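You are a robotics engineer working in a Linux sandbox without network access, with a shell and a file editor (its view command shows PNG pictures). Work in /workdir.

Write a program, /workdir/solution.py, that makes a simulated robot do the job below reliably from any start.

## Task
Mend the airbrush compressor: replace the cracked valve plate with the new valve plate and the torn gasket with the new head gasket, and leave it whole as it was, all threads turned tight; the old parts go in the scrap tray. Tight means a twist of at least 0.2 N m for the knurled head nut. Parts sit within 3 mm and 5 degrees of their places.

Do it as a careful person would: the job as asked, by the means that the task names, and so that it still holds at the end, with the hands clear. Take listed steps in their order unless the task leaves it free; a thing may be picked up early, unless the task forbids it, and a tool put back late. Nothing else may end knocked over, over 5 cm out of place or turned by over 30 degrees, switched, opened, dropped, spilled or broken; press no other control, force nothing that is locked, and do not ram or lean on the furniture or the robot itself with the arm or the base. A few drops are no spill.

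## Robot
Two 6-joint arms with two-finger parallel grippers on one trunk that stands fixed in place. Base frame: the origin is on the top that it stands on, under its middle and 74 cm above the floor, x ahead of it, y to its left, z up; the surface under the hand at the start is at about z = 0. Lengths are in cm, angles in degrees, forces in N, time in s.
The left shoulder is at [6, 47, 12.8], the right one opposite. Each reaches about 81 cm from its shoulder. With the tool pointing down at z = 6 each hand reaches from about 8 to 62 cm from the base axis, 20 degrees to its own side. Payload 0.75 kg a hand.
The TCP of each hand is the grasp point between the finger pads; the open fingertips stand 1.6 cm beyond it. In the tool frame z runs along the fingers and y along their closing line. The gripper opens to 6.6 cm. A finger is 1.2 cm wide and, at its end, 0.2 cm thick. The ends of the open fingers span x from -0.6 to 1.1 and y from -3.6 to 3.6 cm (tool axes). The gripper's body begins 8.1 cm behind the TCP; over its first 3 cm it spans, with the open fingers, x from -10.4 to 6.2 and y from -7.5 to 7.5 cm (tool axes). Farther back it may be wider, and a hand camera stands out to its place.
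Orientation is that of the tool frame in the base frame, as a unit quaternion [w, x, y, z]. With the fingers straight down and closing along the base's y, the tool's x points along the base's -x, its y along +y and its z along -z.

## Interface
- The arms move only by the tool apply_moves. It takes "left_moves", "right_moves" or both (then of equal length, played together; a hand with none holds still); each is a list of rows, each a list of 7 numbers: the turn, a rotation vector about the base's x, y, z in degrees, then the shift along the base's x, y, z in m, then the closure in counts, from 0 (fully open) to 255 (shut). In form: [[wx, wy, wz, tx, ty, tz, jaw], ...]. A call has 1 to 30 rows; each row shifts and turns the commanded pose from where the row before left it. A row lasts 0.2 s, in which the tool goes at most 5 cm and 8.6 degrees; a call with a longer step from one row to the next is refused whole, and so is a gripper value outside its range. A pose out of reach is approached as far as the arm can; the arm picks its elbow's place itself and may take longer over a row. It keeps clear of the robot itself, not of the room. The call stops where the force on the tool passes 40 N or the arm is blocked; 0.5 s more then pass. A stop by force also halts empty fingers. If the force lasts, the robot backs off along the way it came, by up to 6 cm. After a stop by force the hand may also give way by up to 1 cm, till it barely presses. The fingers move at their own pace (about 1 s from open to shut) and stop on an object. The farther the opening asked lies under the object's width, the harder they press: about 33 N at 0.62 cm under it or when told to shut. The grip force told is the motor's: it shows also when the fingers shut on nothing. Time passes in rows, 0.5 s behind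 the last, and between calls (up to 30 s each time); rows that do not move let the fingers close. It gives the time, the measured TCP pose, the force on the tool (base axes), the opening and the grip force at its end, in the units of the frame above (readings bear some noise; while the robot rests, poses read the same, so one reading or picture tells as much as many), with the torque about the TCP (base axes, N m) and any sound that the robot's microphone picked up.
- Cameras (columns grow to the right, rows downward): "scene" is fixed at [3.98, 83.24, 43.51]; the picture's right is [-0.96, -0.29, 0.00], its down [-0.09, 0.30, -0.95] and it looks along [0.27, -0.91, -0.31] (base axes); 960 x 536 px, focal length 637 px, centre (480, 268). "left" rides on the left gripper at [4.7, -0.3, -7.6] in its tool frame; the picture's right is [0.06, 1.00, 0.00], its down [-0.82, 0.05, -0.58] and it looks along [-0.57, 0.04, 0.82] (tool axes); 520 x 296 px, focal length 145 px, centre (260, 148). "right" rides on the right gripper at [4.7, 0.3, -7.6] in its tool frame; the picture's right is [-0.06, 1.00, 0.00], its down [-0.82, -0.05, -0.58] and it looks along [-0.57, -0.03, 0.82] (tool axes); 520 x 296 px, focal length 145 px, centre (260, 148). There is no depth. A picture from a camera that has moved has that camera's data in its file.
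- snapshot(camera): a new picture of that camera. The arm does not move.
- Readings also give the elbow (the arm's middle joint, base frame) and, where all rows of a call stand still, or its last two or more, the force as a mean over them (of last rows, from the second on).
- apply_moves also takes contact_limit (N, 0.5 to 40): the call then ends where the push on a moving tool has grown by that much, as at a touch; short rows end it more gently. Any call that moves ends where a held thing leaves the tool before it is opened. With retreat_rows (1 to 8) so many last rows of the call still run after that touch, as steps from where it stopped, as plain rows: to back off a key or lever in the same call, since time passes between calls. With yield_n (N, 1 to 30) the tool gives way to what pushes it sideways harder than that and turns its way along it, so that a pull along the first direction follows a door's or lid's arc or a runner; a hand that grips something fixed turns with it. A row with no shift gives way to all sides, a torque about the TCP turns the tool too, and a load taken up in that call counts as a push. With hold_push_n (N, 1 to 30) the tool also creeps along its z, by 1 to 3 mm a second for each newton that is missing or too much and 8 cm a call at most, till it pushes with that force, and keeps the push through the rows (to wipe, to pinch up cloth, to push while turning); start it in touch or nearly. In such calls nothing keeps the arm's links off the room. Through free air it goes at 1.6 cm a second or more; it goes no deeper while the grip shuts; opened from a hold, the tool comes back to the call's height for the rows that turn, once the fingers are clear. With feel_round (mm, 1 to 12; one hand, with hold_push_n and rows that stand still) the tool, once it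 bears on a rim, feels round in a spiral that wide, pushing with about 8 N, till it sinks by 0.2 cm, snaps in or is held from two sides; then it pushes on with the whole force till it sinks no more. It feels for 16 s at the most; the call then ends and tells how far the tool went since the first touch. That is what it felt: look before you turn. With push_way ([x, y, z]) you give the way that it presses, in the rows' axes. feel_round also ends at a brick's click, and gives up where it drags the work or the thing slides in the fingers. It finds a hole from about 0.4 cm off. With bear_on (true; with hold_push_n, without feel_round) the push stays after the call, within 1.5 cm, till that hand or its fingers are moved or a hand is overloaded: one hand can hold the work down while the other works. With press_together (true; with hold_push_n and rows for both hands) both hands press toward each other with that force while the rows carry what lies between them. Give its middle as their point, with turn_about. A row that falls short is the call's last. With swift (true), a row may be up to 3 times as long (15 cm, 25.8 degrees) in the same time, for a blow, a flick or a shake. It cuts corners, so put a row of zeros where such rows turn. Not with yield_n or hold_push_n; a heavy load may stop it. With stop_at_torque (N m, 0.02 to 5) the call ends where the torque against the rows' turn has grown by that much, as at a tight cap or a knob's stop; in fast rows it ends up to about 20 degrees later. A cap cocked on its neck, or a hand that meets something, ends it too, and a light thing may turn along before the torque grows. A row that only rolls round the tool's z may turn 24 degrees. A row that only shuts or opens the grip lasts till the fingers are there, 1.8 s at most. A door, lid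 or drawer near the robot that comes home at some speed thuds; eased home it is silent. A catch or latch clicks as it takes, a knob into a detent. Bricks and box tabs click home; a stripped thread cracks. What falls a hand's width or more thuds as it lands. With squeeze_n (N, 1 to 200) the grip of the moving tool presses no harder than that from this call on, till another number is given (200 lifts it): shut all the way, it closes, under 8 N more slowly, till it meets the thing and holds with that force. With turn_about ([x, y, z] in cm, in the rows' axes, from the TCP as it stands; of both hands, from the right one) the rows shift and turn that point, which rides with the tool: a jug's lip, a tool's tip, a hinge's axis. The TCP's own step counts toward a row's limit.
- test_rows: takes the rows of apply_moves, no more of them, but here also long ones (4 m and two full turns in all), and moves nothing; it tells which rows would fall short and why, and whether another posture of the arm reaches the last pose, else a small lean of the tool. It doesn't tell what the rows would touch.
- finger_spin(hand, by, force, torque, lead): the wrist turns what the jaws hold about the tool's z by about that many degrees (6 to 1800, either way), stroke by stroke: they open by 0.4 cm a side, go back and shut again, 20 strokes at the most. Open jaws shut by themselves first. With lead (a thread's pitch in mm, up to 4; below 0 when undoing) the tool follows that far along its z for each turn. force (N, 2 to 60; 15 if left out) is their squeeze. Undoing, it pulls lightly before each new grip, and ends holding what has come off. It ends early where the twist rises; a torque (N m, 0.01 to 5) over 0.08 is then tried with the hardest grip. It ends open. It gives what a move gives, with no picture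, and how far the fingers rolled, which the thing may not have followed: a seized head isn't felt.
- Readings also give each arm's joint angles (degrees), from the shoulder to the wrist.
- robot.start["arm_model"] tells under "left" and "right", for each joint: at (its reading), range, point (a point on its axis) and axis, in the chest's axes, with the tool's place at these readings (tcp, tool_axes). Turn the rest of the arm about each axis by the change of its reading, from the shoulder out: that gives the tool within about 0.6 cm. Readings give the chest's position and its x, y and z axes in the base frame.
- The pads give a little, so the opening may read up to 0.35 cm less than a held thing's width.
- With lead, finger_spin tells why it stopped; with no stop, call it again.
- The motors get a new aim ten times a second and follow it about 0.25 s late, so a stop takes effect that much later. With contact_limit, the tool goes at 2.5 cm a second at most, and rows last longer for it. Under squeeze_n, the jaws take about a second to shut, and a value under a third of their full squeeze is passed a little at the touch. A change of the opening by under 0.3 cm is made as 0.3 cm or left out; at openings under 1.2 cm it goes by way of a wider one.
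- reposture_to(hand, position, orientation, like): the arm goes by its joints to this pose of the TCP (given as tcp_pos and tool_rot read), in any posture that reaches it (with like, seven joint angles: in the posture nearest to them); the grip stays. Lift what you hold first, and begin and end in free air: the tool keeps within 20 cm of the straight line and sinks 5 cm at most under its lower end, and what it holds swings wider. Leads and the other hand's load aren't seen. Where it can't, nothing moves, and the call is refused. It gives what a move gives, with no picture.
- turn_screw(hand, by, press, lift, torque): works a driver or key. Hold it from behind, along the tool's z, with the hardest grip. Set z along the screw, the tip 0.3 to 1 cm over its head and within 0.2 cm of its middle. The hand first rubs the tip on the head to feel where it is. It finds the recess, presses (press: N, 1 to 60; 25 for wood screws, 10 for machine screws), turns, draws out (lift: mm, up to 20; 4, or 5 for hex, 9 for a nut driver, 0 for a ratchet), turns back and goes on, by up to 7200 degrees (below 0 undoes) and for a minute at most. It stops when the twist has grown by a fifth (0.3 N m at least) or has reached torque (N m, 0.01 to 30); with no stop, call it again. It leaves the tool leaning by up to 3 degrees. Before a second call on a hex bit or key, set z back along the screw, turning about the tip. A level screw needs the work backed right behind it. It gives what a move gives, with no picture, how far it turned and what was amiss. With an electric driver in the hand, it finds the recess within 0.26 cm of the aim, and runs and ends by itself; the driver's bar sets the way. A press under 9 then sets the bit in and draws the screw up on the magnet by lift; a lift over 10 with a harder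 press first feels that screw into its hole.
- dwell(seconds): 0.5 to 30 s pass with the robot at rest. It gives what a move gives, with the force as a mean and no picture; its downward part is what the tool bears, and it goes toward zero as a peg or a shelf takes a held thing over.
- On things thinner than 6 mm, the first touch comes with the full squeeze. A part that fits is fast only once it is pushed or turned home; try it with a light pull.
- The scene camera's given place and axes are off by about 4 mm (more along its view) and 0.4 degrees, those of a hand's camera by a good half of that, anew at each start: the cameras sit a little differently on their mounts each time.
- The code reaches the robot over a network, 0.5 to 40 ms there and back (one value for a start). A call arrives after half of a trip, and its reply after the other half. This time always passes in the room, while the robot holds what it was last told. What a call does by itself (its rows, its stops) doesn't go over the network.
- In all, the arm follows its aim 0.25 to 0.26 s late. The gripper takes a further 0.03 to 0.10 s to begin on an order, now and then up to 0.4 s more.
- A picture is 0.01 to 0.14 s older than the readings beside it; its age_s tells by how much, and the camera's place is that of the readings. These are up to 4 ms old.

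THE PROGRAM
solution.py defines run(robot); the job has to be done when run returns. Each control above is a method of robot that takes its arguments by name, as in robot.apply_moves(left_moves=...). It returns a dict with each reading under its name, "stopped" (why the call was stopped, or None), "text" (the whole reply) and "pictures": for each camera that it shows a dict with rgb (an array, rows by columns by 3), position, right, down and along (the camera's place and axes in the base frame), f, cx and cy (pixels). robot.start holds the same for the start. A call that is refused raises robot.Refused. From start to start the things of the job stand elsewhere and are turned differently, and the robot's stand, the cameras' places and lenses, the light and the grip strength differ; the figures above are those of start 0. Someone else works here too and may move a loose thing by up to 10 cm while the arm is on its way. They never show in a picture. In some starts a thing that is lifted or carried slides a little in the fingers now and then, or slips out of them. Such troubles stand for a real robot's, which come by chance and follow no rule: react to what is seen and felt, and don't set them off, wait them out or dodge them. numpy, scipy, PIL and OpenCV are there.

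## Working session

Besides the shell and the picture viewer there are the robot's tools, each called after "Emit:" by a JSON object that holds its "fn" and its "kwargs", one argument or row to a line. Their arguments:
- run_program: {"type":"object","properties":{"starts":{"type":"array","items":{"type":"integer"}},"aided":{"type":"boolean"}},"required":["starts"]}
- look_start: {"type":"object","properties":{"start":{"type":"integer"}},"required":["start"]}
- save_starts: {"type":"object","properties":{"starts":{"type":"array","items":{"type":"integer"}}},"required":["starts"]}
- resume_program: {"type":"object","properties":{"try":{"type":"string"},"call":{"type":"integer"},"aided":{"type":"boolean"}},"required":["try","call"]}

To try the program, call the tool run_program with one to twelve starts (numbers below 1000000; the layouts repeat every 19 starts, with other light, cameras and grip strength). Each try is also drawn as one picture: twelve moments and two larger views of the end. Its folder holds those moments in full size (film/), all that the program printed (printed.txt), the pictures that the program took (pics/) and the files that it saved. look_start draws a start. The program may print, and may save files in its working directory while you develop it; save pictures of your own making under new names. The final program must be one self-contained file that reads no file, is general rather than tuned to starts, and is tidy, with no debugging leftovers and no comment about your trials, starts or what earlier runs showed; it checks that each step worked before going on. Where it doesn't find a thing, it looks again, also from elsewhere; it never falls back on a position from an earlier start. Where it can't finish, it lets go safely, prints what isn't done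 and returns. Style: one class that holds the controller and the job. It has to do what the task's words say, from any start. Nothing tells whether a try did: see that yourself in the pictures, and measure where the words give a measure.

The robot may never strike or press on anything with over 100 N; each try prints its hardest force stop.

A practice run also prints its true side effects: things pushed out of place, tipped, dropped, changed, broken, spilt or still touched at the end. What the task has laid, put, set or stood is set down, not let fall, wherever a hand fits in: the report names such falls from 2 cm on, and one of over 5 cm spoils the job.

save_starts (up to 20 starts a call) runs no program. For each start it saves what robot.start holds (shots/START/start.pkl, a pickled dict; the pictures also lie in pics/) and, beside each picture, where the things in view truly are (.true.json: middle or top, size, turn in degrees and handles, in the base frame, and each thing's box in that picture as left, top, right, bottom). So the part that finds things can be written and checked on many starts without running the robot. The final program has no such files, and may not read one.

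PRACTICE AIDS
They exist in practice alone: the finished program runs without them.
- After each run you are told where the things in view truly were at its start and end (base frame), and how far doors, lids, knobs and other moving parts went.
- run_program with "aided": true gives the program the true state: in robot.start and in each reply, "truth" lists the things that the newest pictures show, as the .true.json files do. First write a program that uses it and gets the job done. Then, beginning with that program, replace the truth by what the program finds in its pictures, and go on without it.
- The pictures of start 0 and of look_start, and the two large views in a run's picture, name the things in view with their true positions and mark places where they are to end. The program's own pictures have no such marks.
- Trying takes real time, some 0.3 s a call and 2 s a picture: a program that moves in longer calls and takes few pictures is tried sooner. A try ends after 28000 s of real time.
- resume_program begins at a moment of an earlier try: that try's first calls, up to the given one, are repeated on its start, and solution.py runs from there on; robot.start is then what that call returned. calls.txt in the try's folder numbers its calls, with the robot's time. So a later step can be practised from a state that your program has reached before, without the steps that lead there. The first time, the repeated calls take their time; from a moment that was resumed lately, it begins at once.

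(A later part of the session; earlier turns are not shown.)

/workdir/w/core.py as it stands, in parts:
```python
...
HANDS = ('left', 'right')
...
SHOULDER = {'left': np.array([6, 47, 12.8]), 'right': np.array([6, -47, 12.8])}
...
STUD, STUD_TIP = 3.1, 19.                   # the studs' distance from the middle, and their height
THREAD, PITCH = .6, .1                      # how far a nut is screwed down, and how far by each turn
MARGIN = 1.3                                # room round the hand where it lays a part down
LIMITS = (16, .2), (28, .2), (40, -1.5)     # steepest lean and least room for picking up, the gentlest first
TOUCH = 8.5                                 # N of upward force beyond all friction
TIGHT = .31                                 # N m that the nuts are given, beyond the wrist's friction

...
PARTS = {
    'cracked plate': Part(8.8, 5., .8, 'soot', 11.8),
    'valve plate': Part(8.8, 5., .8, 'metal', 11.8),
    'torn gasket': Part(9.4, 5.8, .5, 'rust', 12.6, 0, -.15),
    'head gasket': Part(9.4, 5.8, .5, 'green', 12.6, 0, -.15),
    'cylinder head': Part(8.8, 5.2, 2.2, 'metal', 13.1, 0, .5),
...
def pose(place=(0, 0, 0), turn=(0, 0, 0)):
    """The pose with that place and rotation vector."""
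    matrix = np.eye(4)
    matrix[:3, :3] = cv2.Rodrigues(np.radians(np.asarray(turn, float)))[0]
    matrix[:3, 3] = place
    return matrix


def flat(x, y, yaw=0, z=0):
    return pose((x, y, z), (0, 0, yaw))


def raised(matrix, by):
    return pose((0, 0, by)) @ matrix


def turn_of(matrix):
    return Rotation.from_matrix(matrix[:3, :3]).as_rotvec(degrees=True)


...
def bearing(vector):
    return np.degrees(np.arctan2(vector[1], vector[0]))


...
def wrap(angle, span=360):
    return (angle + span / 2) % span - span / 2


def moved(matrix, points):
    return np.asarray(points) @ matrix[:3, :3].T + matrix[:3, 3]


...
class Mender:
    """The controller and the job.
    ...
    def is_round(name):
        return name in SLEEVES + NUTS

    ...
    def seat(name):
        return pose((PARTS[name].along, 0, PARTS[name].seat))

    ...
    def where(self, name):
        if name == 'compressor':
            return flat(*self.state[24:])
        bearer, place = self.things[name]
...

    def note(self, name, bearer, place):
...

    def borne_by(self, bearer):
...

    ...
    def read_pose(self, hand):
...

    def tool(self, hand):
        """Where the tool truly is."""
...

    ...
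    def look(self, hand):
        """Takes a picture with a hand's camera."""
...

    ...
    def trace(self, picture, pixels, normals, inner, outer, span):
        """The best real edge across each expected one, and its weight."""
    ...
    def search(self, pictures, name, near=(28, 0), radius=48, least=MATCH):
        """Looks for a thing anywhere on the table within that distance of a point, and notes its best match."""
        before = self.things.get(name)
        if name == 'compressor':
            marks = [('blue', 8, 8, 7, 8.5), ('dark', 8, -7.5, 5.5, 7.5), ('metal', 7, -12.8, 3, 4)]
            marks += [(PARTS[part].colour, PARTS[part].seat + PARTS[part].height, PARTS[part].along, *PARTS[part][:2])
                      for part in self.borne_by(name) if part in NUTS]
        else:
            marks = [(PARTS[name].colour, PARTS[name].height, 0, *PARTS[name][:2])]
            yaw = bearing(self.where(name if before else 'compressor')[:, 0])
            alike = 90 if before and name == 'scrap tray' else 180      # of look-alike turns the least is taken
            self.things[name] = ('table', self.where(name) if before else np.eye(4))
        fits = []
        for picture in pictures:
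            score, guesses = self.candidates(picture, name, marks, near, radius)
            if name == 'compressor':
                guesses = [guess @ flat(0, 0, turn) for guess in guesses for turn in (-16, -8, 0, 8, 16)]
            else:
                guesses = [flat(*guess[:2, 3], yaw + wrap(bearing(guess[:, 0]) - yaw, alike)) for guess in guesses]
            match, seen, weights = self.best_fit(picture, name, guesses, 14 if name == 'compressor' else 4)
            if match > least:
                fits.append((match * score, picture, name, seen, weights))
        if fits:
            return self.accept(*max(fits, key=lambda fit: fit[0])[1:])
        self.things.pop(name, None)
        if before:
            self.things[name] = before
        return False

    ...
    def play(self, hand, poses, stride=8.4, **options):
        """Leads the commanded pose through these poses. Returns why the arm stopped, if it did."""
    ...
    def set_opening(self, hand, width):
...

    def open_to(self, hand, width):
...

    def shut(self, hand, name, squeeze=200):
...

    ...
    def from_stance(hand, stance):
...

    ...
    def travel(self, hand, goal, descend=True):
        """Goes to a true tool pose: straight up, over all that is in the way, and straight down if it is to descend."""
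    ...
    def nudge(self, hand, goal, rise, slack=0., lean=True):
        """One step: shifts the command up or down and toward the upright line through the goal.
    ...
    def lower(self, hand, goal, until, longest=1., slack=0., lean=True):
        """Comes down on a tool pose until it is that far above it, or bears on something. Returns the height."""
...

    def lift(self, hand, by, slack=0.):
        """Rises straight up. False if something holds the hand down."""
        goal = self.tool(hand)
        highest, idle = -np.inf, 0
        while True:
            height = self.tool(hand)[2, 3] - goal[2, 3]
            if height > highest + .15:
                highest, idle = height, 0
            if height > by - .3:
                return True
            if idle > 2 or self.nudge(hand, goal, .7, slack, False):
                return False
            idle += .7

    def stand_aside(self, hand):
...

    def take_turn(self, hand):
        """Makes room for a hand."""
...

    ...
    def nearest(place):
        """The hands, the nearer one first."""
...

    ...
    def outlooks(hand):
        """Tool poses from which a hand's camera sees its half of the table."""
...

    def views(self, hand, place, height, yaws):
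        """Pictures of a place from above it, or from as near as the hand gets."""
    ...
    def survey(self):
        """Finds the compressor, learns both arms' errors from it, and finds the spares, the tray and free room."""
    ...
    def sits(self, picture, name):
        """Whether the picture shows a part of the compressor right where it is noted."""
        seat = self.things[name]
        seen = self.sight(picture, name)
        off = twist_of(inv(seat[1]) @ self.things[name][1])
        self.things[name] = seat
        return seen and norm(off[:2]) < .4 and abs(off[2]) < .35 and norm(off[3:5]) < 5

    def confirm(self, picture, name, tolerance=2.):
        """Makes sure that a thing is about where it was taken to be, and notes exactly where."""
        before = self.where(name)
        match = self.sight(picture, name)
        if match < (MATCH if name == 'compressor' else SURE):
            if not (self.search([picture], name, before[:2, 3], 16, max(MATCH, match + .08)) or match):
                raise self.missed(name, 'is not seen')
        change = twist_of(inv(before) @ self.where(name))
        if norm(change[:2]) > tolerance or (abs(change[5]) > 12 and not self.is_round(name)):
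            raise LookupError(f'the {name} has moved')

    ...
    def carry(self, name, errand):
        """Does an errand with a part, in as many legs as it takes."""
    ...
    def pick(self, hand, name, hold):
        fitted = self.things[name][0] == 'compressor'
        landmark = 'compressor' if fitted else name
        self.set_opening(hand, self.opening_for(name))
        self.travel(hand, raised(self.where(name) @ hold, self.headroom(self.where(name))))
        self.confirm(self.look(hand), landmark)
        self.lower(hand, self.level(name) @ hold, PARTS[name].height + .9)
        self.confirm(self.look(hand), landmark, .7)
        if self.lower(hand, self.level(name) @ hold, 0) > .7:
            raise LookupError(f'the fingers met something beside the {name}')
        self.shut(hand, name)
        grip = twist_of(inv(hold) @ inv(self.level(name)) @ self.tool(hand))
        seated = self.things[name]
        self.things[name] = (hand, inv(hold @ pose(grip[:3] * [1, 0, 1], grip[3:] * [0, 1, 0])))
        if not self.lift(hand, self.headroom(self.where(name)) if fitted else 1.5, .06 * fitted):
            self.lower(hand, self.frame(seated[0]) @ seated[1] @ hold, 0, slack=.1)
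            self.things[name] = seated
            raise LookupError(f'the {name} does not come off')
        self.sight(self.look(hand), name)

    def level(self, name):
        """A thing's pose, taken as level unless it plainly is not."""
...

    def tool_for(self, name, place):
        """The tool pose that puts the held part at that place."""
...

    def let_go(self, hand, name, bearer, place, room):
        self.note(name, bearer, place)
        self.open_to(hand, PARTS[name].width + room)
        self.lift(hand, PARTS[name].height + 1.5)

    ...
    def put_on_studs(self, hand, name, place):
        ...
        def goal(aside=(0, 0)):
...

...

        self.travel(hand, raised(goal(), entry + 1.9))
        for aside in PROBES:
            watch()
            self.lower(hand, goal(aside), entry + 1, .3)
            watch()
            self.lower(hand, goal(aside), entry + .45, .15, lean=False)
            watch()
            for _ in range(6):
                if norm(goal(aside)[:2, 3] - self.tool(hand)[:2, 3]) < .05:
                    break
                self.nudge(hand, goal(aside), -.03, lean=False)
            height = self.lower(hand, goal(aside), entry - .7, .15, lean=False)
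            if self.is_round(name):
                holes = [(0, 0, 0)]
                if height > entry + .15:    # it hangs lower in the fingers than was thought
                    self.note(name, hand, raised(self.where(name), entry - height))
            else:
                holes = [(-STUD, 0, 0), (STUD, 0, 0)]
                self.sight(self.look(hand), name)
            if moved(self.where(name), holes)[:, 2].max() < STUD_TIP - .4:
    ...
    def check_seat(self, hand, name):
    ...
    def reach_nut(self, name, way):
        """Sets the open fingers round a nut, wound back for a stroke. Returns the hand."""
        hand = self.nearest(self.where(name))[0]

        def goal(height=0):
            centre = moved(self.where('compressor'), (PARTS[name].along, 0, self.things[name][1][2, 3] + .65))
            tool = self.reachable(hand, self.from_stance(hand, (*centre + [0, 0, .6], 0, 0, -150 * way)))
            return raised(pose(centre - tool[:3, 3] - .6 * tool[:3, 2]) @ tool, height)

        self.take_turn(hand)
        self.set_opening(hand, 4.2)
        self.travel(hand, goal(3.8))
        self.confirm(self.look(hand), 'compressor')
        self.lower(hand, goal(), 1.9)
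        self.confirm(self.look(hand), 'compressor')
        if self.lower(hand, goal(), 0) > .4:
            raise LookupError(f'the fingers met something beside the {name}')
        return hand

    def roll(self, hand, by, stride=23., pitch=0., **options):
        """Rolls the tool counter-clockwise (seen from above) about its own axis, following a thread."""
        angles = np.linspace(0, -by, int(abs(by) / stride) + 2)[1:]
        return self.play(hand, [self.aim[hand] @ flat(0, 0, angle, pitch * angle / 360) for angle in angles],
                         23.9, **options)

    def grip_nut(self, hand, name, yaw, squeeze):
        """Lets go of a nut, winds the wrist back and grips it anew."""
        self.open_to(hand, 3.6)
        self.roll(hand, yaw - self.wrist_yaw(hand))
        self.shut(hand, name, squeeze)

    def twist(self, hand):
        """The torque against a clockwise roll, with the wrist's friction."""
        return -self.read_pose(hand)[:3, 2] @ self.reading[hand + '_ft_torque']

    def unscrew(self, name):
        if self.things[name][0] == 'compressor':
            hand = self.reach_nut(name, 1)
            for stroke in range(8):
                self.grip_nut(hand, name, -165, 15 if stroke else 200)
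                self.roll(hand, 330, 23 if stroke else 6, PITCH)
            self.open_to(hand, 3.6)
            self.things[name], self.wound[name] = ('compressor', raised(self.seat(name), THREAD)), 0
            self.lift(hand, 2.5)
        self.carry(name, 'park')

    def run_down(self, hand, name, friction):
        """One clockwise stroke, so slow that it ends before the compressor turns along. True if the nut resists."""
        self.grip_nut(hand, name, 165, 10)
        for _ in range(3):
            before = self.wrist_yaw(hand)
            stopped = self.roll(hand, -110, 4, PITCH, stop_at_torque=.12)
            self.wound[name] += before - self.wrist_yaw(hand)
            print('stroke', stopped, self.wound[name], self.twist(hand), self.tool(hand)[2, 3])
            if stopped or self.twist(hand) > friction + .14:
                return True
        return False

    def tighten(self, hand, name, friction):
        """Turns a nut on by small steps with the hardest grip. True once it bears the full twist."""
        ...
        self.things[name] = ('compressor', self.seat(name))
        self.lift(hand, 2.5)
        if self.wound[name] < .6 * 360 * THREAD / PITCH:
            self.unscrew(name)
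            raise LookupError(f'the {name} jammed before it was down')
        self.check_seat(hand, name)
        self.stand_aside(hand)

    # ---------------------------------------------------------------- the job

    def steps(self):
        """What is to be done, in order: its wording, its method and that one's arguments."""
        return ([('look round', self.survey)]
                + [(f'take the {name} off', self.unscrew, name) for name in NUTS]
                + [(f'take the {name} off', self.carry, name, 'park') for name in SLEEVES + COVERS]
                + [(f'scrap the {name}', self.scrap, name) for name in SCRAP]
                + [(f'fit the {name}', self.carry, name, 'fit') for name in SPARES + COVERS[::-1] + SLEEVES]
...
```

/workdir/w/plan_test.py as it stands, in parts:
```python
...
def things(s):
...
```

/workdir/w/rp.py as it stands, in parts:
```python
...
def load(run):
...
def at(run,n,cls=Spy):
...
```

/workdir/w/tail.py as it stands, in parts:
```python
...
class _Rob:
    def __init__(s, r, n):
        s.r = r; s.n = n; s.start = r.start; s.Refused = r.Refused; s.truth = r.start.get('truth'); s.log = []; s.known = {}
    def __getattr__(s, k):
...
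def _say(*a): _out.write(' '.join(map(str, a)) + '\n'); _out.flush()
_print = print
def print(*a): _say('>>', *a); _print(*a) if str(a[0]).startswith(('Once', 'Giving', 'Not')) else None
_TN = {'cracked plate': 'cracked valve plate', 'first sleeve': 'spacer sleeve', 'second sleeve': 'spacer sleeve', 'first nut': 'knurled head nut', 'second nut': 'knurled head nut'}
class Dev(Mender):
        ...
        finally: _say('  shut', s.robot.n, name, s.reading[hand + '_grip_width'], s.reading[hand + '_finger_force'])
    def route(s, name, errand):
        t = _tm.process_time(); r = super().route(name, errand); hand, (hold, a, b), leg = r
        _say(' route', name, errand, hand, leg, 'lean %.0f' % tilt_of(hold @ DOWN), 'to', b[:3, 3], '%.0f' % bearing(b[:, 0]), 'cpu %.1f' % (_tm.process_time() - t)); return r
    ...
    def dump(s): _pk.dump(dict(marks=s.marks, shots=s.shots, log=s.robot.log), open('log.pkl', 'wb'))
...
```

```bash
cd /workdir/w; python3 - <<'E'
s=open('core.py').read()
a=s.index("    def roll(self, hand, by"); b=s.index("    # ---------------------------------------------------------------- the job")
s=s[:a]+'''    def roll(self, hand, by, stride=23., pitch=0., **options):
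        """Rolls the tool counter-clockwise (seen from above) about its own axis, following a thread."""
        angles = np.linspace(0, -by, int(abs(by) / stride) + 2)[1:]
        self.play(hand, [self.aim[hand] @ flat(0, 0, angle, pitch * angle / 360) for angle in angles], 23.9, **options)

    def twist(self, hand):
        """The torque against a clockwise roll, with the wrist's friction."""
        return -self.read_pose(hand)[:3, 2] @ self.reading[hand + '_ft_torque']

    def unscrew(self, name):
        if self.things[name][0] == 'compressor':
            hand = self.reach_nut(name, 1)
            for stroke in range(8):
                self.shut(hand, name, 15 if stroke else 200)
                self.roll(hand, STROKE, 23 if stroke else 6, PITCH)
                self.open_to(hand, 3.6)
                self.roll(hand, -STROKE)
            self.things[name], self.wound[name] = ('compressor', raised(self.seat(name), THREAD)), 0
            self.lift(hand, 2.5)
        self.carry(name, 'park')

    def stroke(self, hand, name, friction):
        """Turns a nut clockwise, by smaller steps the nearer its seat. True once it bears the full twist.

        The steps are so small because the light compressor would turn along with a tight nut.
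        """
        self.shut(hand, name, 10)
        track, twists, turned, strained = [self.tool(hand)[:2, 3]], [0], 0, 0
        while turned < STROKE and min(twists[-2:]) < friction + TIGHT:
            near = strained or self.wound[name] > .85 * TURNS
            step = 1.5 if twists[-1] > friction + .1 else 6 if near else 45
            self.roll(hand, -step, 9, PITCH, squeeze_n=200 if near else 10)
            track.append(self.tool(hand)[:2, 3])
            twists.append(self.twist(hand))
            turned += step
            self.wound[name] += step
            strained += step * (twists[-1] > friction + .16)
            if strained > 40 or self.reading[hand + '_grip_width'] < PARTS[name].width - .42:
                raise LookupError(f'the {name} is not held well enough')
        self.open_to(hand, 3.6)
        if min(twists[-2:]) >= friction + TIGHT:
            return True
        # The hand has circled round the nut's axis; the next grip is taken right on it.
        self.roll(hand, STROKE)
        centre = np.average(track[1:], 0, np.r_[1, np.ones(len(track) - 2)])
        self.settle(hand, pose((*centre - self.tool(hand)[:2, 3], 0)) @ self.tool(hand), .1)
        return False

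    def screw_on(self, name):
        self.carry(name, 'fit')
        hand = self.reach_nut(name, -1)
        idling = []
        for _ in range(5):
            self.roll(hand, -1.5)
            idling.append(self.twist(hand))
        if not any(self.stroke(hand, name, max(np.median(idling), .08)) for _ in range(10)):
            raise LookupError(f'the {name} does not get tight')
        self.things[name] = ('compressor', self.seat(name))
        self.lift(hand, 2.5)
        if self.wound[name] < .6 * TURNS:
            self.unscrew(name)
            raise LookupError(f'the {name} jammed before it was down')
        self.check_seat(hand, name)
        self.stand_aside(hand)

'''+s[b:]
s=s.replace("""THREAD, PITCH = .6, .1                      # how far a nut is screwed down, and how far by each turn
""","""THREAD, PITCH = .6, .1                      # how far a nut is screwed down, and how far by each turn
TURNS, STROKE = 360 * THREAD / PITCH, 315   # a stroke of whole eighths keeps the fingers on the knurl's flats
""")
s=s.replace("(*centre + [0, 0, .6], 0, 0, -150 * way)","(*centre + [0, 0, .6], 0, 0, -160 * way)")
s=s.replace("""        if self.lower(hand, goal(), 0) > .4:
            raise LookupError(f'the fingers met something beside the {name}')
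        return hand
""","""        if self.lower(hand, goal(), 0) > .4:
            raise LookupError(f'the fingers met something beside the {name}')
        self.settle(hand, goal(), .1)
        return hand
""")
s=s.replace("""    def lift(self, hand, by, slack=0.):
""","""    def settle(self, hand, goal, within, rise=0.):
        \"\"\"Brings the hand that near the upright line through a tool pose.\"\"\"
        for _ in range(6):
            if norm(goal[:2, 3] - self.tool(hand)[:2, 3]) > within:
                self.nudge(hand, goal, rise, lean=False)

    def lift(self, hand, by, slack=0.):
""")
s=s.replace("""            for _ in range(6):
                if norm(goal(aside)[:2, 3] - self.tool(hand)[:2, 3]) < .05:
                    break
                self.nudge(hand, goal(aside), -.03, lean=False)
""","""            self.settle(hand, goal(aside), .05, -.03)
""")
s=s.replace("""            raise LookupError(f'the fingers met something beside the {name}')
        self.shut(hand, name)
        grip =""","""            raise LookupError(f'the fingers met something beside the {name}')
        self.settle(hand, self.level(name) @ hold, .2)
        self.shut(hand, name)
        grip =""")
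s=s.replace("""        self.note(name, bearer, place)
        self.open_to(hand, PARTS[name].width + room)
""","""        tool = self.tool_for(name, place)
        self.note(name, bearer, place)
        self.open_to(hand, PARTS[name].width + room)
        self.settle(hand, tool, .2, .05)
""")
s=s.replace("return seen and norm(off[:2]) < .4","return seen > .45 and norm(off[:2]) < .4")
s=s.replace("""            alike = 90 if before and name == 'scrap tray' else 180      # of look-alike turns the least is taken
""","")
s=s.replace("""            else:
                guesses = [flat(*guess[:2, 3], yaw + wrap(bearing(guess[:, 0]) - yaw, alike)) for guess in guesses]
""","""            else:       # of a thing's two look-alike turns the lesser is taken
                guesses = [flat(*guess[:2, 3], yaw + wrap(bearing(guess[:, 0]) - yaw, 180)) for guess in guesses]
""")
open('core.py','w').write(s)
E
cat > v5.py <<'E'
from rp import *
import glob,re
for d in sorted(glob.glob('/workdir/runs/021_*')):
    run=d.split('/')[-1]; L=load(run); out=[]
    for n in [int(x) for x in re.findall(r'search (\d+) scrap tray',open(d+'/trace.txt').read())][1:]:
        m,p=at(run,n); m.matches=[]; last=m.where('scrap tray'); ok=m.search([p],'scrap tray',last[:2,3],24)
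        t=[t for t in p['truth'] if t['name']=='scrap tray']
        if t: P=m.where('scrap tray'); out.append('%.2f(%.1f,%.0f)'%(max(m.matches),norm(P[:2,3]-t[0]['centre'][:2]),wrap(bearing(P[:,0])-t[0]['yaw']-90,180)) if ok else 'no')
    print(run,*out)
E
python3 v5.py
```

```text
021_start10 0.69(0.5,0) 0.74(0.4,0) 0.68(0.5,0) 0.67(0.5,0) 0.69(0.4,0) 0.69(0.4,0) 0.68(0.5,0) 0.67(0.4,0) 0.66(0.4,0) 0.73(0.5,0) 0.77(0.4,0) 0.63(0.5,0) 0.70(0.5,0) 0.72(0.4,0) 0.59(0.4,-0) 0.57(0.4,0) 0.57(0.4,0) 0.65(0.5,0) 0.74(0.5,0) 0.62(0.5,0) 0.66(0.5,0) 0.60(0.6,0) 0.71(0.5,0) 0.71(0.5,0) 0.63(0.6,0) 0.71(0.5,0) 0.71(0.4,-0)
021_start11 0.83(0.0,-0) 0.71(0.1,-0) 0.76(0.1,-0) 0.60(0.2,-0)
021_start13 0.59(0.2,-0) 0.63(0.2,0) 0.60(0.2,0) 0.58(0.2,0)
021_start2 0.50(0.4,1) 0.60(0.1,1) 0.57(0.1,1) 0.44(0.1,1)
021_start3 0.71(0.3,0) 0.79(0.3,0) 0.79(0.3,-0) 0.79(0.5,0)
021_start5 0.75(0.5,-0) 0.78(0.4,-0) 0.77(0.4,-0) 0.80(0.4,-0)
021_start6 0.54(0.3,-0) 0.54(0.3,0) 0.51(0.3,0) 0.49(0.4,-0)
021_start8 0.54(0.5,-0) 0.56(0.6,0) 0.56(0.5,0) 0.69(0.6,1) 0.67(0.6,1) 0.53(0.7,0) 0.49(0.6,-0) 0.65(0.7,0) 0.56(0.6,0) 0.49(0.6,0) 0.53(0.7,0) 0.57(0.7,0) 0.57(0.7,0) 0.65(0.7,0) 0.47(0.5,1)
```

```bash
cd /workdir/w; python3 - <<'E'
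s=open('core.py').read()
a=s.index("    def stroke(self, hand"); b=s.index("    def screw_on(")
s=s[:a]+'''    def stroke(self, hand, name, friction):
        """Turns a nut clockwise, by smaller steps the nearer its seat. True once it bears the full twist.

        The light compressor may turn along with a tight nut, so less twist is asked the longer the strain lasts.
        """
        self.shut(hand, name, 10)
        track, steps, twists, strain = [], [], [0], 0
        while sum(steps) < STROKE:
            near = strain or self.wound[name] > .85 * TURNS
            steps.append(min(1.5 if twists[-1] > .1 else 6 if near else 45, STROKE - sum(steps)))
            self.roll(hand, -steps[-1], 9, PITCH, squeeze_n=200 if near else 10)
            self.wound[name] += steps[-1]
            track.append(self.tool(hand)[:2, 3])
            twists.append(self.twist(hand) - friction)
            strain += steps[-1] * (twists[-1] > .16)
            if min(twists[-2:]) > TIGHT - .002 * strain:
                return True
            if strain > 45 or self.reading[hand + '_grip_width'] < PARTS[name].width - .42:
                raise LookupError(f'the {name} is not held well enough')
        self.open_to(hand, 3.6)
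        self.roll(hand, STROKE)
        axis = np.average(track, 0, steps)      # the hand has circled round the nut's axis
        self.settle(hand, pose((*axis - self.tool(hand)[:2, 3], 0)) @ self.tool(hand), .1)
        return False

'''+s[b:]
s=s.replace("""            raise LookupError(f'the {name} does not get tight')
        self.things""","""            raise LookupError(f'the {name} does not get tight')
        self.open_to(hand, 3.6)
        self.things""")
s=s.replace("TIGHT = .31 ","TIGHT = .33 ")
open('core.py','w').write(s)
t=open('tail.py').read()
t=t.replace("""    def route(s, name, errand):""","""    def twist(s, hand):
        v = super().twist(hand); s.robot.tw.append('%.2f/%.2f' % (v, s.reading[hand + '_grip_width'])); return v
    def stroke(s, hand, name, friction):
        p = s.tool(hand)[:3, 3]
        try: return super().stroke(hand, name, friction)
        finally: _say('  stroke', s.robot.n, 'at', p, 'friction %.2f wound %.0f' % (friction, s.wound[name]), *s.robot.tw); s.robot.tw = []
    def settle(s, hand, goal, *a):
        n = s.robot.n; b = s.tool(hand); super().settle(hand, goal, *a)
        if s.robot.n > n: _say('  settle', s.robot.n, 'calls', s.robot.n - n, b[:2, 3] - goal[:2, 3], s.tool(hand)[:2, 3] - goal[:2, 3], 'dz %.2f' % (s.tool(hand) - b)[2, 3])
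    def route(s, name, errand):""")
t=t.replace("s.known = {}","s.known = {}; s.tw = []")
open('tail.py','w').write(t)
E
cat > drop.py <<'E'

# ---- experiment: let parts go in mid-carry and note how they land
class Drop(Dev):
    def play(s, hand, poses, stride=8.4, **o):
        held = s.borne_by(hand)
        if held and len(poses) > 6:
            name = held[0]; high = [k for k, p in enumerate(poses) if p[2, 3] > 12]
            k = int(s.rng.choice(high)) if high else len(poses) // 2
            if s.rng.random() < .25: k = 0
            super().play(hand, poses[:k], stride, **o) if k else None
            at = s.where(name); was = s.things.pop(name); s.set_opening(hand, PARTS[name].width + 1.2)
            super().play(hand, poses[k:k + 1] * 2 if k else [s.aim[hand]] * 2, stride, **o); s.robot.dwell(seconds=4)
            s.things[name] = ('table', flat(-50, 0)); s.dropped = (name, at)
            raise KeyboardInterrupt
        return super().play(hand, poses, stride, **o)
    def report(s, hand):
        name, at = s.dropped; s.set_opening(hand, 6.6); seen = {}
        def grab():
            for t in s.robot.truth:
                if t['name'] == _TN.get(name, name) and not any(norm(np.subtract(t['centre'], c)) < .5 for c in s.old): seen[tuple(np.round(t['centre'], 0))] = t
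        C = s.where('compressor'); s.old += [moved(s.where(n), (0, 0, PARTS[n].height / 2)) for n in s.borne_by('compressor') if s.is_round(n)]
        s.robot.snapshot(camera='scene'); grab()
        for h in (hand, HANDS[1 - HANDS.index(hand)]):
            if seen and h != hand: break
            s.take_turn(h)
            for o in s.outlooks(h): s.travel(h, o); s.look(h); grab()
        for t in seen.values():
            _print('DROP', name, 'from', moved(inv(C), at[:3, 3]), 'to', t['centre'], 'in compressor', moved(inv(C), t['centre']), 'tilt', t['tilt'])
            _say('DROP', s.robot.n, name, 'from', moved(inv(C), at[:3, 3]), 'to', t['centre'], 'in compressor', moved(inv(C), t['centre']), 'tilt', t['tilt'])
            s.old.append(np.array(t['centre']))
            if t['centre'][2] < 5 and 5 < t['centre'][0] < 45:
                place = flat(*t['centre'][:2])
                for p in s.views(s.nearest(place)[0], place, 16, (0, 90)): pass
        if not seen: _print('DROP', name, 'not seen')
        s.dump()
def probe(m):
    hand = 'right'
    for z in (1.8, 6):
        for lean in (-16, 0, 16):
            line = []
            for yaw in range(-150, 151, 30):
                tools = [m.from_stance(hand, (*(SHOULDER[hand][:2] + r * np.array([.5, .866])), z, lean * .866, -lean * .5, yaw)) for r in np.arange(26, 9, -1.)]
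                mid = m.from_stance(hand, (*(SHOULDER[hand][:2] + 28 * np.array([.5, .866])), 20, 0, 0, yaw / 2))
                aim, rows = m.aim[hand], []
                for g in [mid] + tools:
                    rows.append([*turn_of(g @ inv(aim)).tolist(), *((g[:3, 3] - aim[:3, 3]) / 100).tolist(), 0]); aim = g
                _say('PROBE', z, lean, yaw, m.robot.test_rows(right_moves=rows)['text'][:300].replace('\n', ' '))
def run(robot):
    rob = _Rob(robot, 0); m = Drop(rob); m.shots = {}; m.marks = {}; m.old = []
    m.rng = np.random.default_rng(int(abs(robot.start['truth'][0]['centre'][0] * 1000)))
    try:
        m.survey()
        for st in Mender.steps(m)[1:11]:
            if st[0].startswith('fit') and 0: break
            try: st[1](*st[2:])
            except KeyboardInterrupt:
                hand = [h for h in HANDS if m.jaw[h] and m.tool(h)[2, 3] < 27] or m.nearest(m.dropped[1])
                m.report(hand[0])
            except LookupError as e: _print('trouble', e); break
    except Exception: _say(_tb.format_exc()); _print(_tb.format_exc()[-500:])
    m.dump()
    try:
        m.stand_aside('left'); m.stand_aside('right'); probe(m)
    except Exception: _say(_tb.format_exc())
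E
python3 mk.py; cat drop.py >> ../solution.py; python3 -c "compile(open('/workdir/solution.py').read(),'s','exec')"
```

```text
(no output)
```

Emit:
{"fn": "run_program", "kwargs": {
  "starts": [0,3,5,9,12,14,16,17],
  "aided": true
}}

```text
start 0: the program ran to its end; ended at 527 s after 433 calls; force stops 0; side effects: none; picture: runs/022_start0/film.png
truly, at the start (base frame, cm): airbrush compressor middle [27.9, 3.1, 9.5], turned -106.0 degrees; valve plate middle [28.7, 27.9, 2.0], turned -94.0 degrees; head gasket middle [38.3, 27.3, 1.9], turned -94.0 degrees; cylinder head middle [29.3, 2.7, 14.2], turned -106.0 degrees; head cover middle [29.3, 2.7, 15.9], turned -106.0 degrees; spacer sleeve middle [30.2, 5.6, 16.9], turned -106.0 degrees; spacer sleeve middle [28.5, -0.3, 16.9], turned -106.0 degrees; knurled head nut middle [30.2, 5.6, 18.1], turned -106.0 degrees; knurled head nut middle [28.5, -0.3, 18.1], turned -106.0 degrees; cracked valve plate middle [29.3, 2.7, 12.2], turned -106.0 degrees; torn gasket middle [29.3, 2.7, 12.8], turned -106.0 degrees; scrap tray inside top [35.2, -29.5, 0.4], turned -111.0 degrees; spares board middle [33.5, 27.6, 0.8], turned -94.0 degrees; scrap tray middle [35.2, -29.5, 1.3], turned -111.0 degrees; compressor leaflet middle [62.6, 0.0, 13.3], turned -90.0 degrees
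truly, at the end (base frame, cm): airbrush compressor middle [27.9, 3.1, 9.5], turned -106.0 degrees; valve plate middle [28.8, 28.3, 2.0], turned -95.0 degrees; head gasket middle [38.3, 27.4, 1.9], turned -94.0 degrees; cylinder head middle [29.4, 2.7, 14.2], turned -106.0 degrees; head cover middle [21.4, 13.0, 0.6], turned -108.0 degrees; spacer sleeve middle [22.3, 15.9, 1.6], turned -123.0 degrees; spacer sleeve middle [20.3, 10.0, 1.6], turned -51.0 degrees; knurled head nut middle [28.4, 24.4, 3.1], turned 146.0 degrees; knurled head nut middle [23.6, -3.7, 9.5], turned 28.0 degrees; cracked valve plate middle [29.3, 2.7, 12.2], turned -107.0 degrees; torn gasket middle [29.3, 2.7, 12.9], turned -107.0 degrees; scrap tray inside top [35.2, -29.5, 0.4], turned -111.0 degrees; polishing cloth middle [33.8, -52.4, 1.7], its own corners [[34.6, -53.3, 0.1], [39.1, -43.9, 0.1], [36.4, -45.2, 3.4], [26.4, -65.6, 0.1]], 26% lying open; scrap tray middle [35.2, -29.5, 1.3], turned -111.0 degrees; spares board middle [33.6, 27.7, 0.8], turned -94.0 degrees
DROP first nut from [-8.09 -5.96 18.76] to [28.4, 24.4, 3.1] in compressor [-20.69  -7.46   3.1 ] tilt 180
DROP second nut from [ 8.78 -0.27 18.15] to [23.6, -3.7, 9.5] in compressor [ 7.56 -3.75  9.5 ] tilt 135
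DROP first sleeve not seen
DROP second sleeve not seen
DROP head cover from [ -7.48 -10.58  16.17] to [21.4, 13.0, 0.6] in compressor [ -7.81 -10.9    0.6 ] tilt 0
DROP cylinder head from [-0.06 -0.02 20.61] to [29.4, 2.7, 14.2] in compressor [-0.36 -0.23 14.2 ] tilt 0
trouble the compressor is not seen

start 3: the program ran to its end; ended at 531 s after 439 calls; force stops 0; side effects: none; picture: runs/022_start3/film.png
truly, at the start (base frame, cm): airbrush compressor middle [26.2, 1.9, 9.5], turned -78.0 degrees; valve plate middle [22.2, 25.9, 2.0], turned -86.0 degrees; head gasket middle [31.8, 26.5, 1.9], turned -86.0 degrees; cylinder head middle [27.7, 2.2, 14.2], turned -78.0 degrees; head cover middle [27.7, 2.2, 15.9], turned -78.0 degrees; spacer sleeve middle [27.1, 5.3, 16.9], turned -78.0 degrees; spacer sleeve middle [28.4, -0.8, 16.9], turned -78.0 degrees; knurled head nut middle [27.1, 5.3, 18.1], turned -78.0 degrees; knurled head nut middle [28.4, -0.8, 18.1], turned -78.0 degrees; cracked valve plate middle [27.7, 2.2, 12.2], turned -78.0 degrees; torn gasket middle [27.7, 2.2, 12.8], turned -78.0 degrees; scrap tray inside top [25.5, -28.1, 0.4], turned -82.0 degrees; spares board middle [27.0, 26.2, 0.8], turned -86.0 degrees; scrap tray middle [25.5, -28.1, 1.3], turned -82.0 degrees; compressor leaflet middle [56.7, -2.3, 13.3], turned -94.0 degrees
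truly, at the end (base frame, cm): 
DROP first nut from [-3.28  0.01 20.63] to [52.6, 40.9, 0.7] in compressor [-31.67  33.19   0.7 ] tilt 0
DROP second nut not seen
DROP first sleeve not seen
DROP second sleeve not seen
DROP head cover not seen
DROP cylinder head not seen
trouble the compressor is not seen

start 5: the program ran to its end; ended at 364 s after 233 calls; force stops 1, the hardest at 40 N; side effects: cp nut1 is still touched; picture: runs/022_start5/film.png
truly, at the start (base frame, cm): airbrush compressor middle [30.3, 2.8, 9.5], turned -125.0 degrees; valve plate middle [29.4, 27.1, 2.0], turned -85.0 degrees; head gasket middle [38.9, 27.9, 1.9], turned -85.0 degrees; cylinder head middle [31.5, 1.9, 14.2], turned -125.0 degrees; head cover middle [31.5, 1.9, 15.9], turned -125.0 degrees; spacer sleeve middle [29.7, -0.6, 16.9], turned -125.0 degrees; knurled head nut middle [33.3, 4.4, 18.1], turned -125.0 degrees; knurled head nut middle [29.7, -0.6, 18.1], turned -125.0 degrees; cracked valve plate middle [31.5, 1.9, 12.2], turned -125.0 degrees; torn gasket middle [31.5, 1.9, 12.8], turned -125.0 degrees; scrap tray inside top [34.9, -29.4, 0.4], turned -101.0 degrees; polishing cloth middle [33.8, -52.4, 1.7], its own corners [[34.6, -53.3, 0.1], [39.1, -43.9, 0.1], [36.4, -45.2, 3.4], [26.4, -65.6, 0.1]], 26% lying open; scrap tray middle [34.9, -29.4, 1.3], turned -101.0 degrees; spares board middle [34.1, 27.5, 0.8], turned -85.0 degrees
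truly, at the end (base frame, cm): airbrush compressor middle [30.0, 0.3, 9.8], turned -125.0 degrees; valve plate middle [29.4, 27.1, 2.0], turned -85.0 degrees; head gasket middle [38.9, 27.9, 1.9], turned -85.0 degrees; cylinder head middle [31.3, -0.5, 14.5], turned -125.0 degrees; head cover middle [31.3, -0.4, 16.2], turned -125.0 degrees; spacer sleeve middle [33.1, 2.2, 17.1], turned -118.0 degrees; spacer sleeve middle [29.6, -2.9, 17.4], turned -124.0 degrees; knurled head nut middle [31.8, 3.8, 17.1], turned -149.0 degrees; knurled head nut middle [29.7, -2.8, 19.2], turned -140.0 degrees; cracked valve plate middle [31.2, -0.6, 12.5], turned -125.0 degrees; torn gasket middle [31.3, -0.5, 13.2], turned -125.0 degrees; scrap tray inside top [34.9, -29.4, 0.4], turned -101.0 degrees; spares board middle [34.1, 27.5, 0.8], turned -85.0 degrees; scrap tray middle [34.9, -29.4, 1.3], turned -101.0 degrees; compressor leaflet middle [62.0, 1.7, 13.3], turned -90.0 degrees
DROP first nut from [-3.67 -1.77 20.33] to [32.1, 6.1, 16.9] in compressor [-3.81 -1.79 16.9 ] tilt 0
DROP second nut from [ 3.19  0.01 20.84] to [29.7, -0.6, 18.7] in compressor [ 3.13  0.04 18.7 ] tilt 0
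DROP first sleeve not seen
trouble the fingers did not shut on the second sleeve

start 9: the program ran to its end; ended at 444 s after 359 calls; force stops 0; side effects: none; picture: runs/022_start9/film.png
truly, at the start (base frame, cm): airbrush compressor middle [26.3, 4.9, 9.5], turned -63.0 degrees; valve plate middle [29.1, 30.1, 2.0], turned -91.0 degrees; head gasket middle [38.7, 29.9, 1.9], turned -91.0 degrees; cylinder head middle [27.7, 5.6, 14.2], turned -63.0 degrees; head cover middle [27.7, 5.6, 15.9], turned -63.0 degrees; spacer sleeve middle [26.3, 8.4, 16.9], turned -63.0 degrees; spacer sleeve middle [29.1, 2.9, 16.9], turned -63.0 degrees; knurled head nut middle [26.3, 8.4, 18.1], turned -63.0 degrees; knurled head nut middle [29.1, 2.9, 18.1], turned -63.0 degrees; cracked valve plate middle [27.7, 5.6, 12.2], turned -63.0 degrees; torn gasket middle [27.7, 5.6, 12.8], turned -63.0 degrees; scrap tray inside top [33.8, -24.6, 0.4], turned -79.0 degrees; polishing cloth middle [33.8, -47.4, 1.7], its own corners [[34.6, -48.3, 0.1], [39.1, -38.9, 0.1], [36.4, -40.2, 3.4], [26.4, -60.6, 0.1]], 26% lying open; spares board middle [33.9, 30.0, 0.8], turned -91.0 degrees; scrap tray middle [33.8, -24.6, 1.3], turned -79.0 degrees; folded t-shirt middle [14.1, -75.3, 3.1], turned -89.0 degrees
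truly, at the end (base frame, cm): airbrush compressor middle [26.3, 4.9, 9.5], turned -63.0 degrees; valve plate middle [29.1, 30.1, 2.0], turned -91.0 degrees; head gasket middle [38.7, 29.9, 1.9], turned -91.0 degrees; cylinder head middle [27.6, 5.7, 14.2], turned -63.0 degrees; head cover middle [27.6, 5.6, 15.9], turned -63.0 degrees; spacer sleeve middle [26.2, 8.4, 16.9], turned -47.0 degrees; spacer sleeve middle [14.9, 16.6, 0.6], turned 91.0 degrees; knurled head nut middle [22.3, 22.3, 1.2], turned -93.0 degrees; knurled head nut middle [51.2, 12.0, 0.7], turned -159.0 degrees; cracked valve plate middle [27.6, 5.7, 12.2], turned -63.0 degrees; torn gasket middle [27.6, 5.7, 12.9], turned -63.0 degrees; scrap tray inside top [33.8, -24.6, 0.4], turned -79.0 degrees; polishing cloth middle [33.8, -47.4, 1.7], its own corners [[34.6, -48.3, 0.1], [39.1, -38.9, 0.1], [36.4, -40.2, 3.4], [26.4, -60.6, 0.1]], 26% lying open; spares board middle [33.9, 30.0, 0.8], turned -91.0 degrees; scrap tray middle [33.8, -24.6, 1.3], turned -79.0 degrees; folded t-shirt middle [14.1, -75.3, 3.1], turned -89.0 degrees
DROP first nut from [-17.95  -3.56  12.24] to [22.3, 22.3, 1.2] in compressor [-17.42   2.67   1.2 ] tilt 90
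DROP first nut from [-17.95  -3.56  12.24] to [29.1, 2.9, 18.1] in compressor [ 2.9  -0.46 18.1 ] tilt 0
DROP second nut from [ 2.99  0.08 21.04] to [30.0, 6.1, 17.1] in compressor [ 0.54  1.86 17.1 ] tilt 169
DROP first sleeve not seen
DROP second sleeve from [-15.93  -3.16  12.43] to [14.9, 16.6, 0.6] in compressor [-15.82  -6.55   0.6 ] tilt 180
trouble the fingers met something beside the head cover

start 12: the program ran to its end; ended at 368 s after 219 calls; force stops 0; side effects: none; picture: runs/022_start12/film.png
truly, at the start (base frame, cm): airbrush compressor middle [25.1, -0.5, 9.5], turned -116.0 degrees; valve plate middle [28.3, 26.1, 2.0], turned -73.0 degrees; head gasket middle [37.5, 28.9, 1.9], turned -73.0 degrees; cylinder head middle [26.4, -1.2, 14.2], turned -116.0 degrees; head cover middle [26.4, -1.2, 15.9], turned -116.0 degrees; spacer sleeve middle [27.8, 1.6, 16.9], turned -116.0 degrees; spacer sleeve middle [25.1, -3.9, 16.9], turned -116.0 degrees; knurled head nut middle [27.8, 1.6, 18.1], turned -116.0 degrees; knurled head nut middle [25.1, -3.9, 18.1], turned -116.0 degrees; cracked valve plate middle [26.4, -1.2, 12.2], turned -116.0 degrees; torn gasket middle [26.4, -1.2, 12.8], turned -116.0 degrees; scrap tray inside top [35.2, -30.1, 0.4], turned -68.0 degrees; spares board middle [32.9, 27.5, 0.8], turned -73.0 degrees; scrap tray middle [35.2, -30.1, 1.3], turned -68.0 degrees
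truly, at the end (base frame, cm): airbrush compressor middle [30.4, 5.5, 9.5], turned -61.0 degrees; valve plate middle [28.3, 26.1, 2.0], turned -73.0 degrees; head gasket middle [37.5, 28.9, 1.9], turned -73.0 degrees; cylinder head middle [31.7, 6.3, 14.2], turned -61.0 degrees; head cover middle [31.7, 6.3, 15.9], turned -61.0 degrees; spacer sleeve middle [30.3, 9.0, 16.9], turned -39.0 degrees; spacer sleeve middle [33.2, 3.5, 16.9], turned -64.0 degrees; knurled head nut middle [9.7, 11.2, 0.7], turned 127.0 degrees; knurled head nut middle [24.1, -16.9, 0.7], turned -112.0 degrees; cracked valve plate middle [31.7, 6.3, 12.2], turned -61.0 degrees; torn gasket middle [31.7, 6.3, 12.9], turned -61.0 degrees; scrap tray inside top [35.2, -30.1, 0.4], turned -68.0 degrees; spares board middle [32.9, 27.5, 0.8], turned -73.0 degrees; polishing cloth middle [33.8, -52.4, 1.7], its own corners [[34.7, -53.3, 0.1], [39.2, -43.8, 0.1], [36.4, -45.2, 3.4], [26.4, -65.6, 0.1]], 26% lying open; scrap tray middle [35.2, -30.1, 1.3], turned -68.0 degrees; compressor leaflet middle [61.9, -1.8, 13.3], turned -88.0 degrees
DROP first nut from [-12.13 -10.64  12.86] to [9.7, 11.2, 0.7] in compressor [ -3.48 -20.16   0.7 ] tilt 0
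DROP second nut from [ 8.82  0.71 18.26] to [24.1, -16.9, 0.7] in compressor [15.34  5.21  0.7 ] tilt 180
trouble the fingers did not shut on the first sleeve

start 14: the program ran to its end; ended at 541 s after 444 calls; force stops 0; side effects: none; picture: runs/022_start14/film.png
truly, at the start (base frame, cm): airbrush compressor middle [29.5, -3.3, 9.5], turned -89.0 degrees; valve plate middle [28.9, 22.0, 2.0], turned -84.0 degrees; head gasket middle [38.5, 23.0, 1.9], turned -84.0 degrees; cylinder head middle [31.0, -3.2, 14.2], turned -89.0 degrees; head cover middle [31.0, -3.2, 15.9], turned -89.0 degrees; spacer sleeve middle [30.9, -0.1, 16.9], turned -89.0 degrees; spacer sleeve middle [31.1, -6.3, 16.9], turned -89.0 degrees; knurled head nut middle [30.9, -0.1, 18.1], turned -89.0 degrees; knurled head nut middle [31.1, -6.3, 18.1], turned -89.0 degrees; cracked valve plate middle [31.0, -3.2, 12.2], turned -89.0 degrees; torn gasket middle [31.0, -3.2, 12.8], turned -89.0 degrees; scrap tray inside top [34.3, -33.9, 0.4], turned -82.0 degrees; scrap tray middle [34.3, -33.9, 1.3], turned -82.0 degrees; spares board middle [33.7, 22.5, 0.8], turned -84.0 degrees
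truly, at the end (base frame, cm): 
DROP first nut from [-8.57 -3.36 20.48] to [17.0, -8.0, 1.2] in compressor [  4.48 -13.73   1.2 ] tilt 90
DROP first nut from [-8.57 -3.36 20.48] to [31.2, -6.2, 18.1] in compressor [ 3.16  0.52 18.1 ] tilt 0
DROP second nut from [ 6.24 -4.76 20.42] to [9.5, -4.3, 1.2] in compressor [  0.34 -21.01   1.2 ] tilt 90
DROP first sleeve from [ 1.67 -3.9  20.28] to [26.4, -12.6, 0.6] in compressor [ 9.35 -4.57  0.6 ] tilt 0
DROP second sleeve from [ 3.12 -0.04 20.73] to [31.2, -6.3, 16.9] in compressor [ 3.26  0.45 16.9 ] tilt 0
DROP head cover not seen
DROP cylinder head not seen
trouble the compressor is not seen

start 16: the program ran to its end; ended at 398 s after 317 calls; force stops 0; side effects: cp nut1 is still touched; picture: runs/022_start16/film.png
truly, at the start (base frame, cm): airbrush compressor middle [24.1, 1.4, 9.5], turned -127.0 degrees; valve plate middle [23.7, 27.3, 2.0], turned -96.0 degrees; head gasket middle [33.2, 26.3, 1.9], turned -96.0 degrees; cylinder head middle [25.3, 0.4, 14.2], turned -127.0 degrees; head cover middle [25.3, 0.4, 15.9], turned -127.0 degrees; spacer sleeve middle [27.2, 2.9, 16.9], turned -127.0 degrees; spacer sleeve middle [23.5, -2.0, 16.9], turned -127.0 degrees; knurled head nut middle [27.2, 2.9, 18.1], turned -127.0 degrees; knurled head nut middle [23.5, -2.0, 18.1], turned -127.0 degrees; cracked valve plate middle [25.3, 0.4, 12.2], turned -127.0 degrees; torn gasket middle [25.3, 0.4, 12.8], turned -127.0 degrees; scrap tray inside top [29.9, -30.4, 0.4], turned -116.0 degrees; spares board middle [28.4, 26.8, 0.8], turned -96.0 degrees; scrap tray middle [29.9, -30.4, 1.3], turned -116.0 degrees; compressor leaflet middle [55.7, -0.5, 13.3], turned -89.0 degrees
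truly, at the end (base frame, cm): airbrush compressor middle [24.2, 1.2, 9.5], turned -127.0 degrees; valve plate middle [23.7, 27.3, 2.0], turned -96.0 degrees; head gasket middle [33.2, 26.3, 1.9], turned -96.0 degrees; cylinder head middle [25.4, 0.3, 14.2], turned -127.0 degrees; head cover middle [25.4, 0.3, 15.9], turned -128.0 degrees; spacer sleeve middle [27.3, 2.8, 16.9], turned -148.0 degrees; spacer sleeve middle [23.5, -2.1, 16.9], turned -127.0 degrees; knurled head nut middle [5.6, 8.2, 1.2], turned 70.0 degrees; knurled head nut middle [30.6, -44.2, 28.2], turned 178.0 degrees; cracked valve plate middle [25.4, 0.3, 12.2], turned -128.0 degrees; torn gasket middle [25.4, 0.3, 12.9], turned -127.0 degrees; scrap tray inside top [29.9, -30.4, 0.4], turned -116.0 degrees; polishing cloth middle [28.8, -52.4, 1.7], its own corners [[29.6, -53.3, 0.1], [34.1, -43.9, 0.1], [31.4, -45.2, 3.4], [21.4, -65.6, 0.1]], 26% lying open; scrap tray middle [29.9, -30.4, 1.3], turned -116.0 degrees; spares board middle [28.4, 26.8, 0.8], turned -96.0 degrees
DROP first nut from [ -8.61 -10.6   14.55] to [5.6, 8.2, 1.2] in compressor [  5.82 -19.91   1.2 ] tilt 90
DROP first nut from [ -8.61 -10.6   14.55] to [23.5, -2.0, 18.1] in compressor [ 2.89  0.48 18.1 ] tilt 0
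DROP second nut from [ 3.2  -0.   21.01] to [23.5, -2.0, 18.7] in compressor [ 2.93  0.44 18.7 ] tilt 0
DROP first sleeve not seen
trouble the fingers did not shut on the second sleeve

start 17: the program ran to its end; ended at 336 s after 270 calls; force stops 0; side effects: cp nut0 is still touched; picture: runs/022_start17/film.png
truly, at the start (base frame, cm): airbrush compressor middle [28.1, 3.6, 9.5], turned -129.0 degrees; valve plate middle [27.8, 30.5, 2.0], turned -82.0 degrees; head gasket middle [37.3, 31.9, 1.9], turned -82.0 degrees; cylinder head middle [29.2, 2.7, 14.2], turned -129.0 degrees; head cover middle [29.2, 2.7, 15.9], turned -129.0 degrees; spacer sleeve middle [31.2, 5.1, 16.9], turned -129.0 degrees; spacer sleeve middle [27.2, 0.3, 16.9], turned -129.0 degrees; knurled head nut middle [31.2, 5.1, 18.1], turned -129.0 degrees; knurled head nut middle [27.2, 0.3, 18.1], turned -129.0 degrees; cracked valve plate middle [29.2, 2.7, 12.2], turned -129.0 degrees; torn gasket middle [29.2, 2.7, 12.8], turned -129.0 degrees; scrap tray inside top [33.5, -24.6, 0.4], turned -87.0 degrees; polishing cloth middle [33.8, -47.4, 1.7], its own corners [[34.6, -48.3, 0.1], [39.1, -38.9, 0.1], [36.4, -40.2, 3.4], [26.4, -60.6, 0.1]], 26% lying open; scrap tray middle [33.5, -24.6, 1.3], turned -87.0 degrees; spares board middle [32.6, 31.2, 0.8], turned -82.0 degrees; compressor leaflet middle [62.0, 5.3, 13.3], turned -93.0 degrees
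truly, at the end (base frame, cm): airbrush compressor middle [28.0, 3.6, 9.5], turned -129.0 degrees; valve plate middle [27.8, 30.5, 2.0], turned -82.0 degrees; head gasket middle [37.3, 31.9, 1.9], turned -82.0 degrees; cylinder head middle [29.2, 2.7, 14.2], turned -129.0 degrees; head cover middle [29.2, 2.7, 15.9], turned -129.0 degrees; spacer sleeve middle [31.1, 5.1, 16.9], turned -129.0 degrees; spacer sleeve middle [27.2, 0.3, 16.9], turned -129.0 degrees; knurled head nut middle [29.8, 43.8, 28.1], turned -117.0 degrees; knurled head nut middle [17.9, 3.1, 1.2], turned 78.0 degrees; cracked valve plate middle [29.2, 2.7, 12.2], turned -129.0 degrees; torn gasket middle [29.2, 2.7, 12.9], turned -129.0 degrees; scrap tray inside top [33.5, -24.6, 0.4], turned -87.0 degrees; polishing cloth middle [33.8, -47.4, 1.7], its own corners [[34.6, -48.3, 0.1], [39.1, -38.9, 0.1], [36.4, -40.2, 3.4], [26.4, -60.6, 0.1]], 26% lying open; spares board middle [32.6, 31.2, 0.8], turned -82.0 degrees; scrap tray middle [33.5, -24.6, 1.3], turned -87.0 degrees; folded t-shirt middle [14.1, -75.3, 3.1], turned -89.0 degrees
DROP first nut from [-3.13  0.07 20.82] to [31.2, 5.1, 18.7] in compressor [-3.08 -0.12 18.7 ] tilt 0
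DROP second nut from [-3.87 -8.87 16.08] to [17.9, 3.1, 1.2] in compressor [ 6.97 -9.02  1.2 ] tilt 90
trouble the fingers did not shut on the first sleeve
```

```bash
cd /workdir/runs; grep PROBE 022_start9/trace.txt | head -4 | cut -c1-400; python3 - <<'E'
import re,pickle
rows={}
for l in open('/workdir/runs/022_start9/trace.txt'):
    if l.startswith('PROBE'):
        _,z,lean,yaw,rest=l.split(' ',4); m=re.search(r'rows? (\d+)',rest)
        rows.setdefault((z,lean),[]).append(str(28-int(m.group(1)))+('b' if 'body' in rest else 'j' if 'joint' in rest else '?') if m and 'short' in rest else '--')
for k,v in rows.items(): print(k,*v)
s=pickle.load(open('/workdir/shots/0/start.pkl','rb')); print(s['arm_model']['right']['range'],s['arm_model']['left']['range'],s['arm_model']['right']['at'])
E
```

```text
PROBE 1.8 -16 -150 right hand would fall short: row 15, 16, 17, 18 (row 15: the arm would meet the robot's body; short by 0.5 cm and 0.0 degrees; no clear posture reaches the last pose from here)
PROBE 1.8 -16 -120 right hand would fall short: row 13, 14, 15, 16, 17, 18 (row 13: the arm would meet the robot's body; short by 0.8 cm and 0.0 degrees; no clear posture reaches the last pose from here)
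PROBE 1.8 -16 -90 right hand would fall short: row 13, 14, 15, 16, 17, 18 (row 13: the arm would meet the robot's body; short by 0.9 cm and 0.0 degrees; no clear posture reaches the last pose from here)
PROBE 1.8 -16 -60 right hand would fall short: row 13, 14, 15, 16, 17, 18 (row 13: the arm would meet the robot's body; short by 1.2 cm and 0.0 degrees; no clear posture reaches the last pose from here)
('1.8', '-16') 13b 15b 15b 15b 14b 12b 13b 15b 15b 15b 14b
('1.8', '0') 14b 17b 17b 17b 16b 13b 14b 17b 17b 17b 16b
('1.8', '16') 22b 19b 20b 20b 17b 19b 18b 18b 20b 20b 21b
('6', '-16') 12b 14b 15b 15b 14b 12b 12b 14b 15b 15b 13b
('6', '0') 13b 15b 16b 16b 14b 12b 13b 15b 16b 16b 14b
('6', '16') 16b 17b 17b 17b 16b 13b 15b 17b 17b 18b 16b
[[-175.0, 175.0], [-104.0, 70.0], [0.0, 0.0], [2.0, 178.0], [-175.0, 175.0], [-105.0, 126.0], [-175.0, 175.0]] [[-175.0, 175.0], [-104.0, 70.0], [0.0, 0.0], [2.0, 178.0], [-175.0, 175.0], [-105.0, 126.0], [-175.0, 175.0]] [59.94, 18.71, 0.0, 41.06, 0.05, 121.35, 59.57]
```

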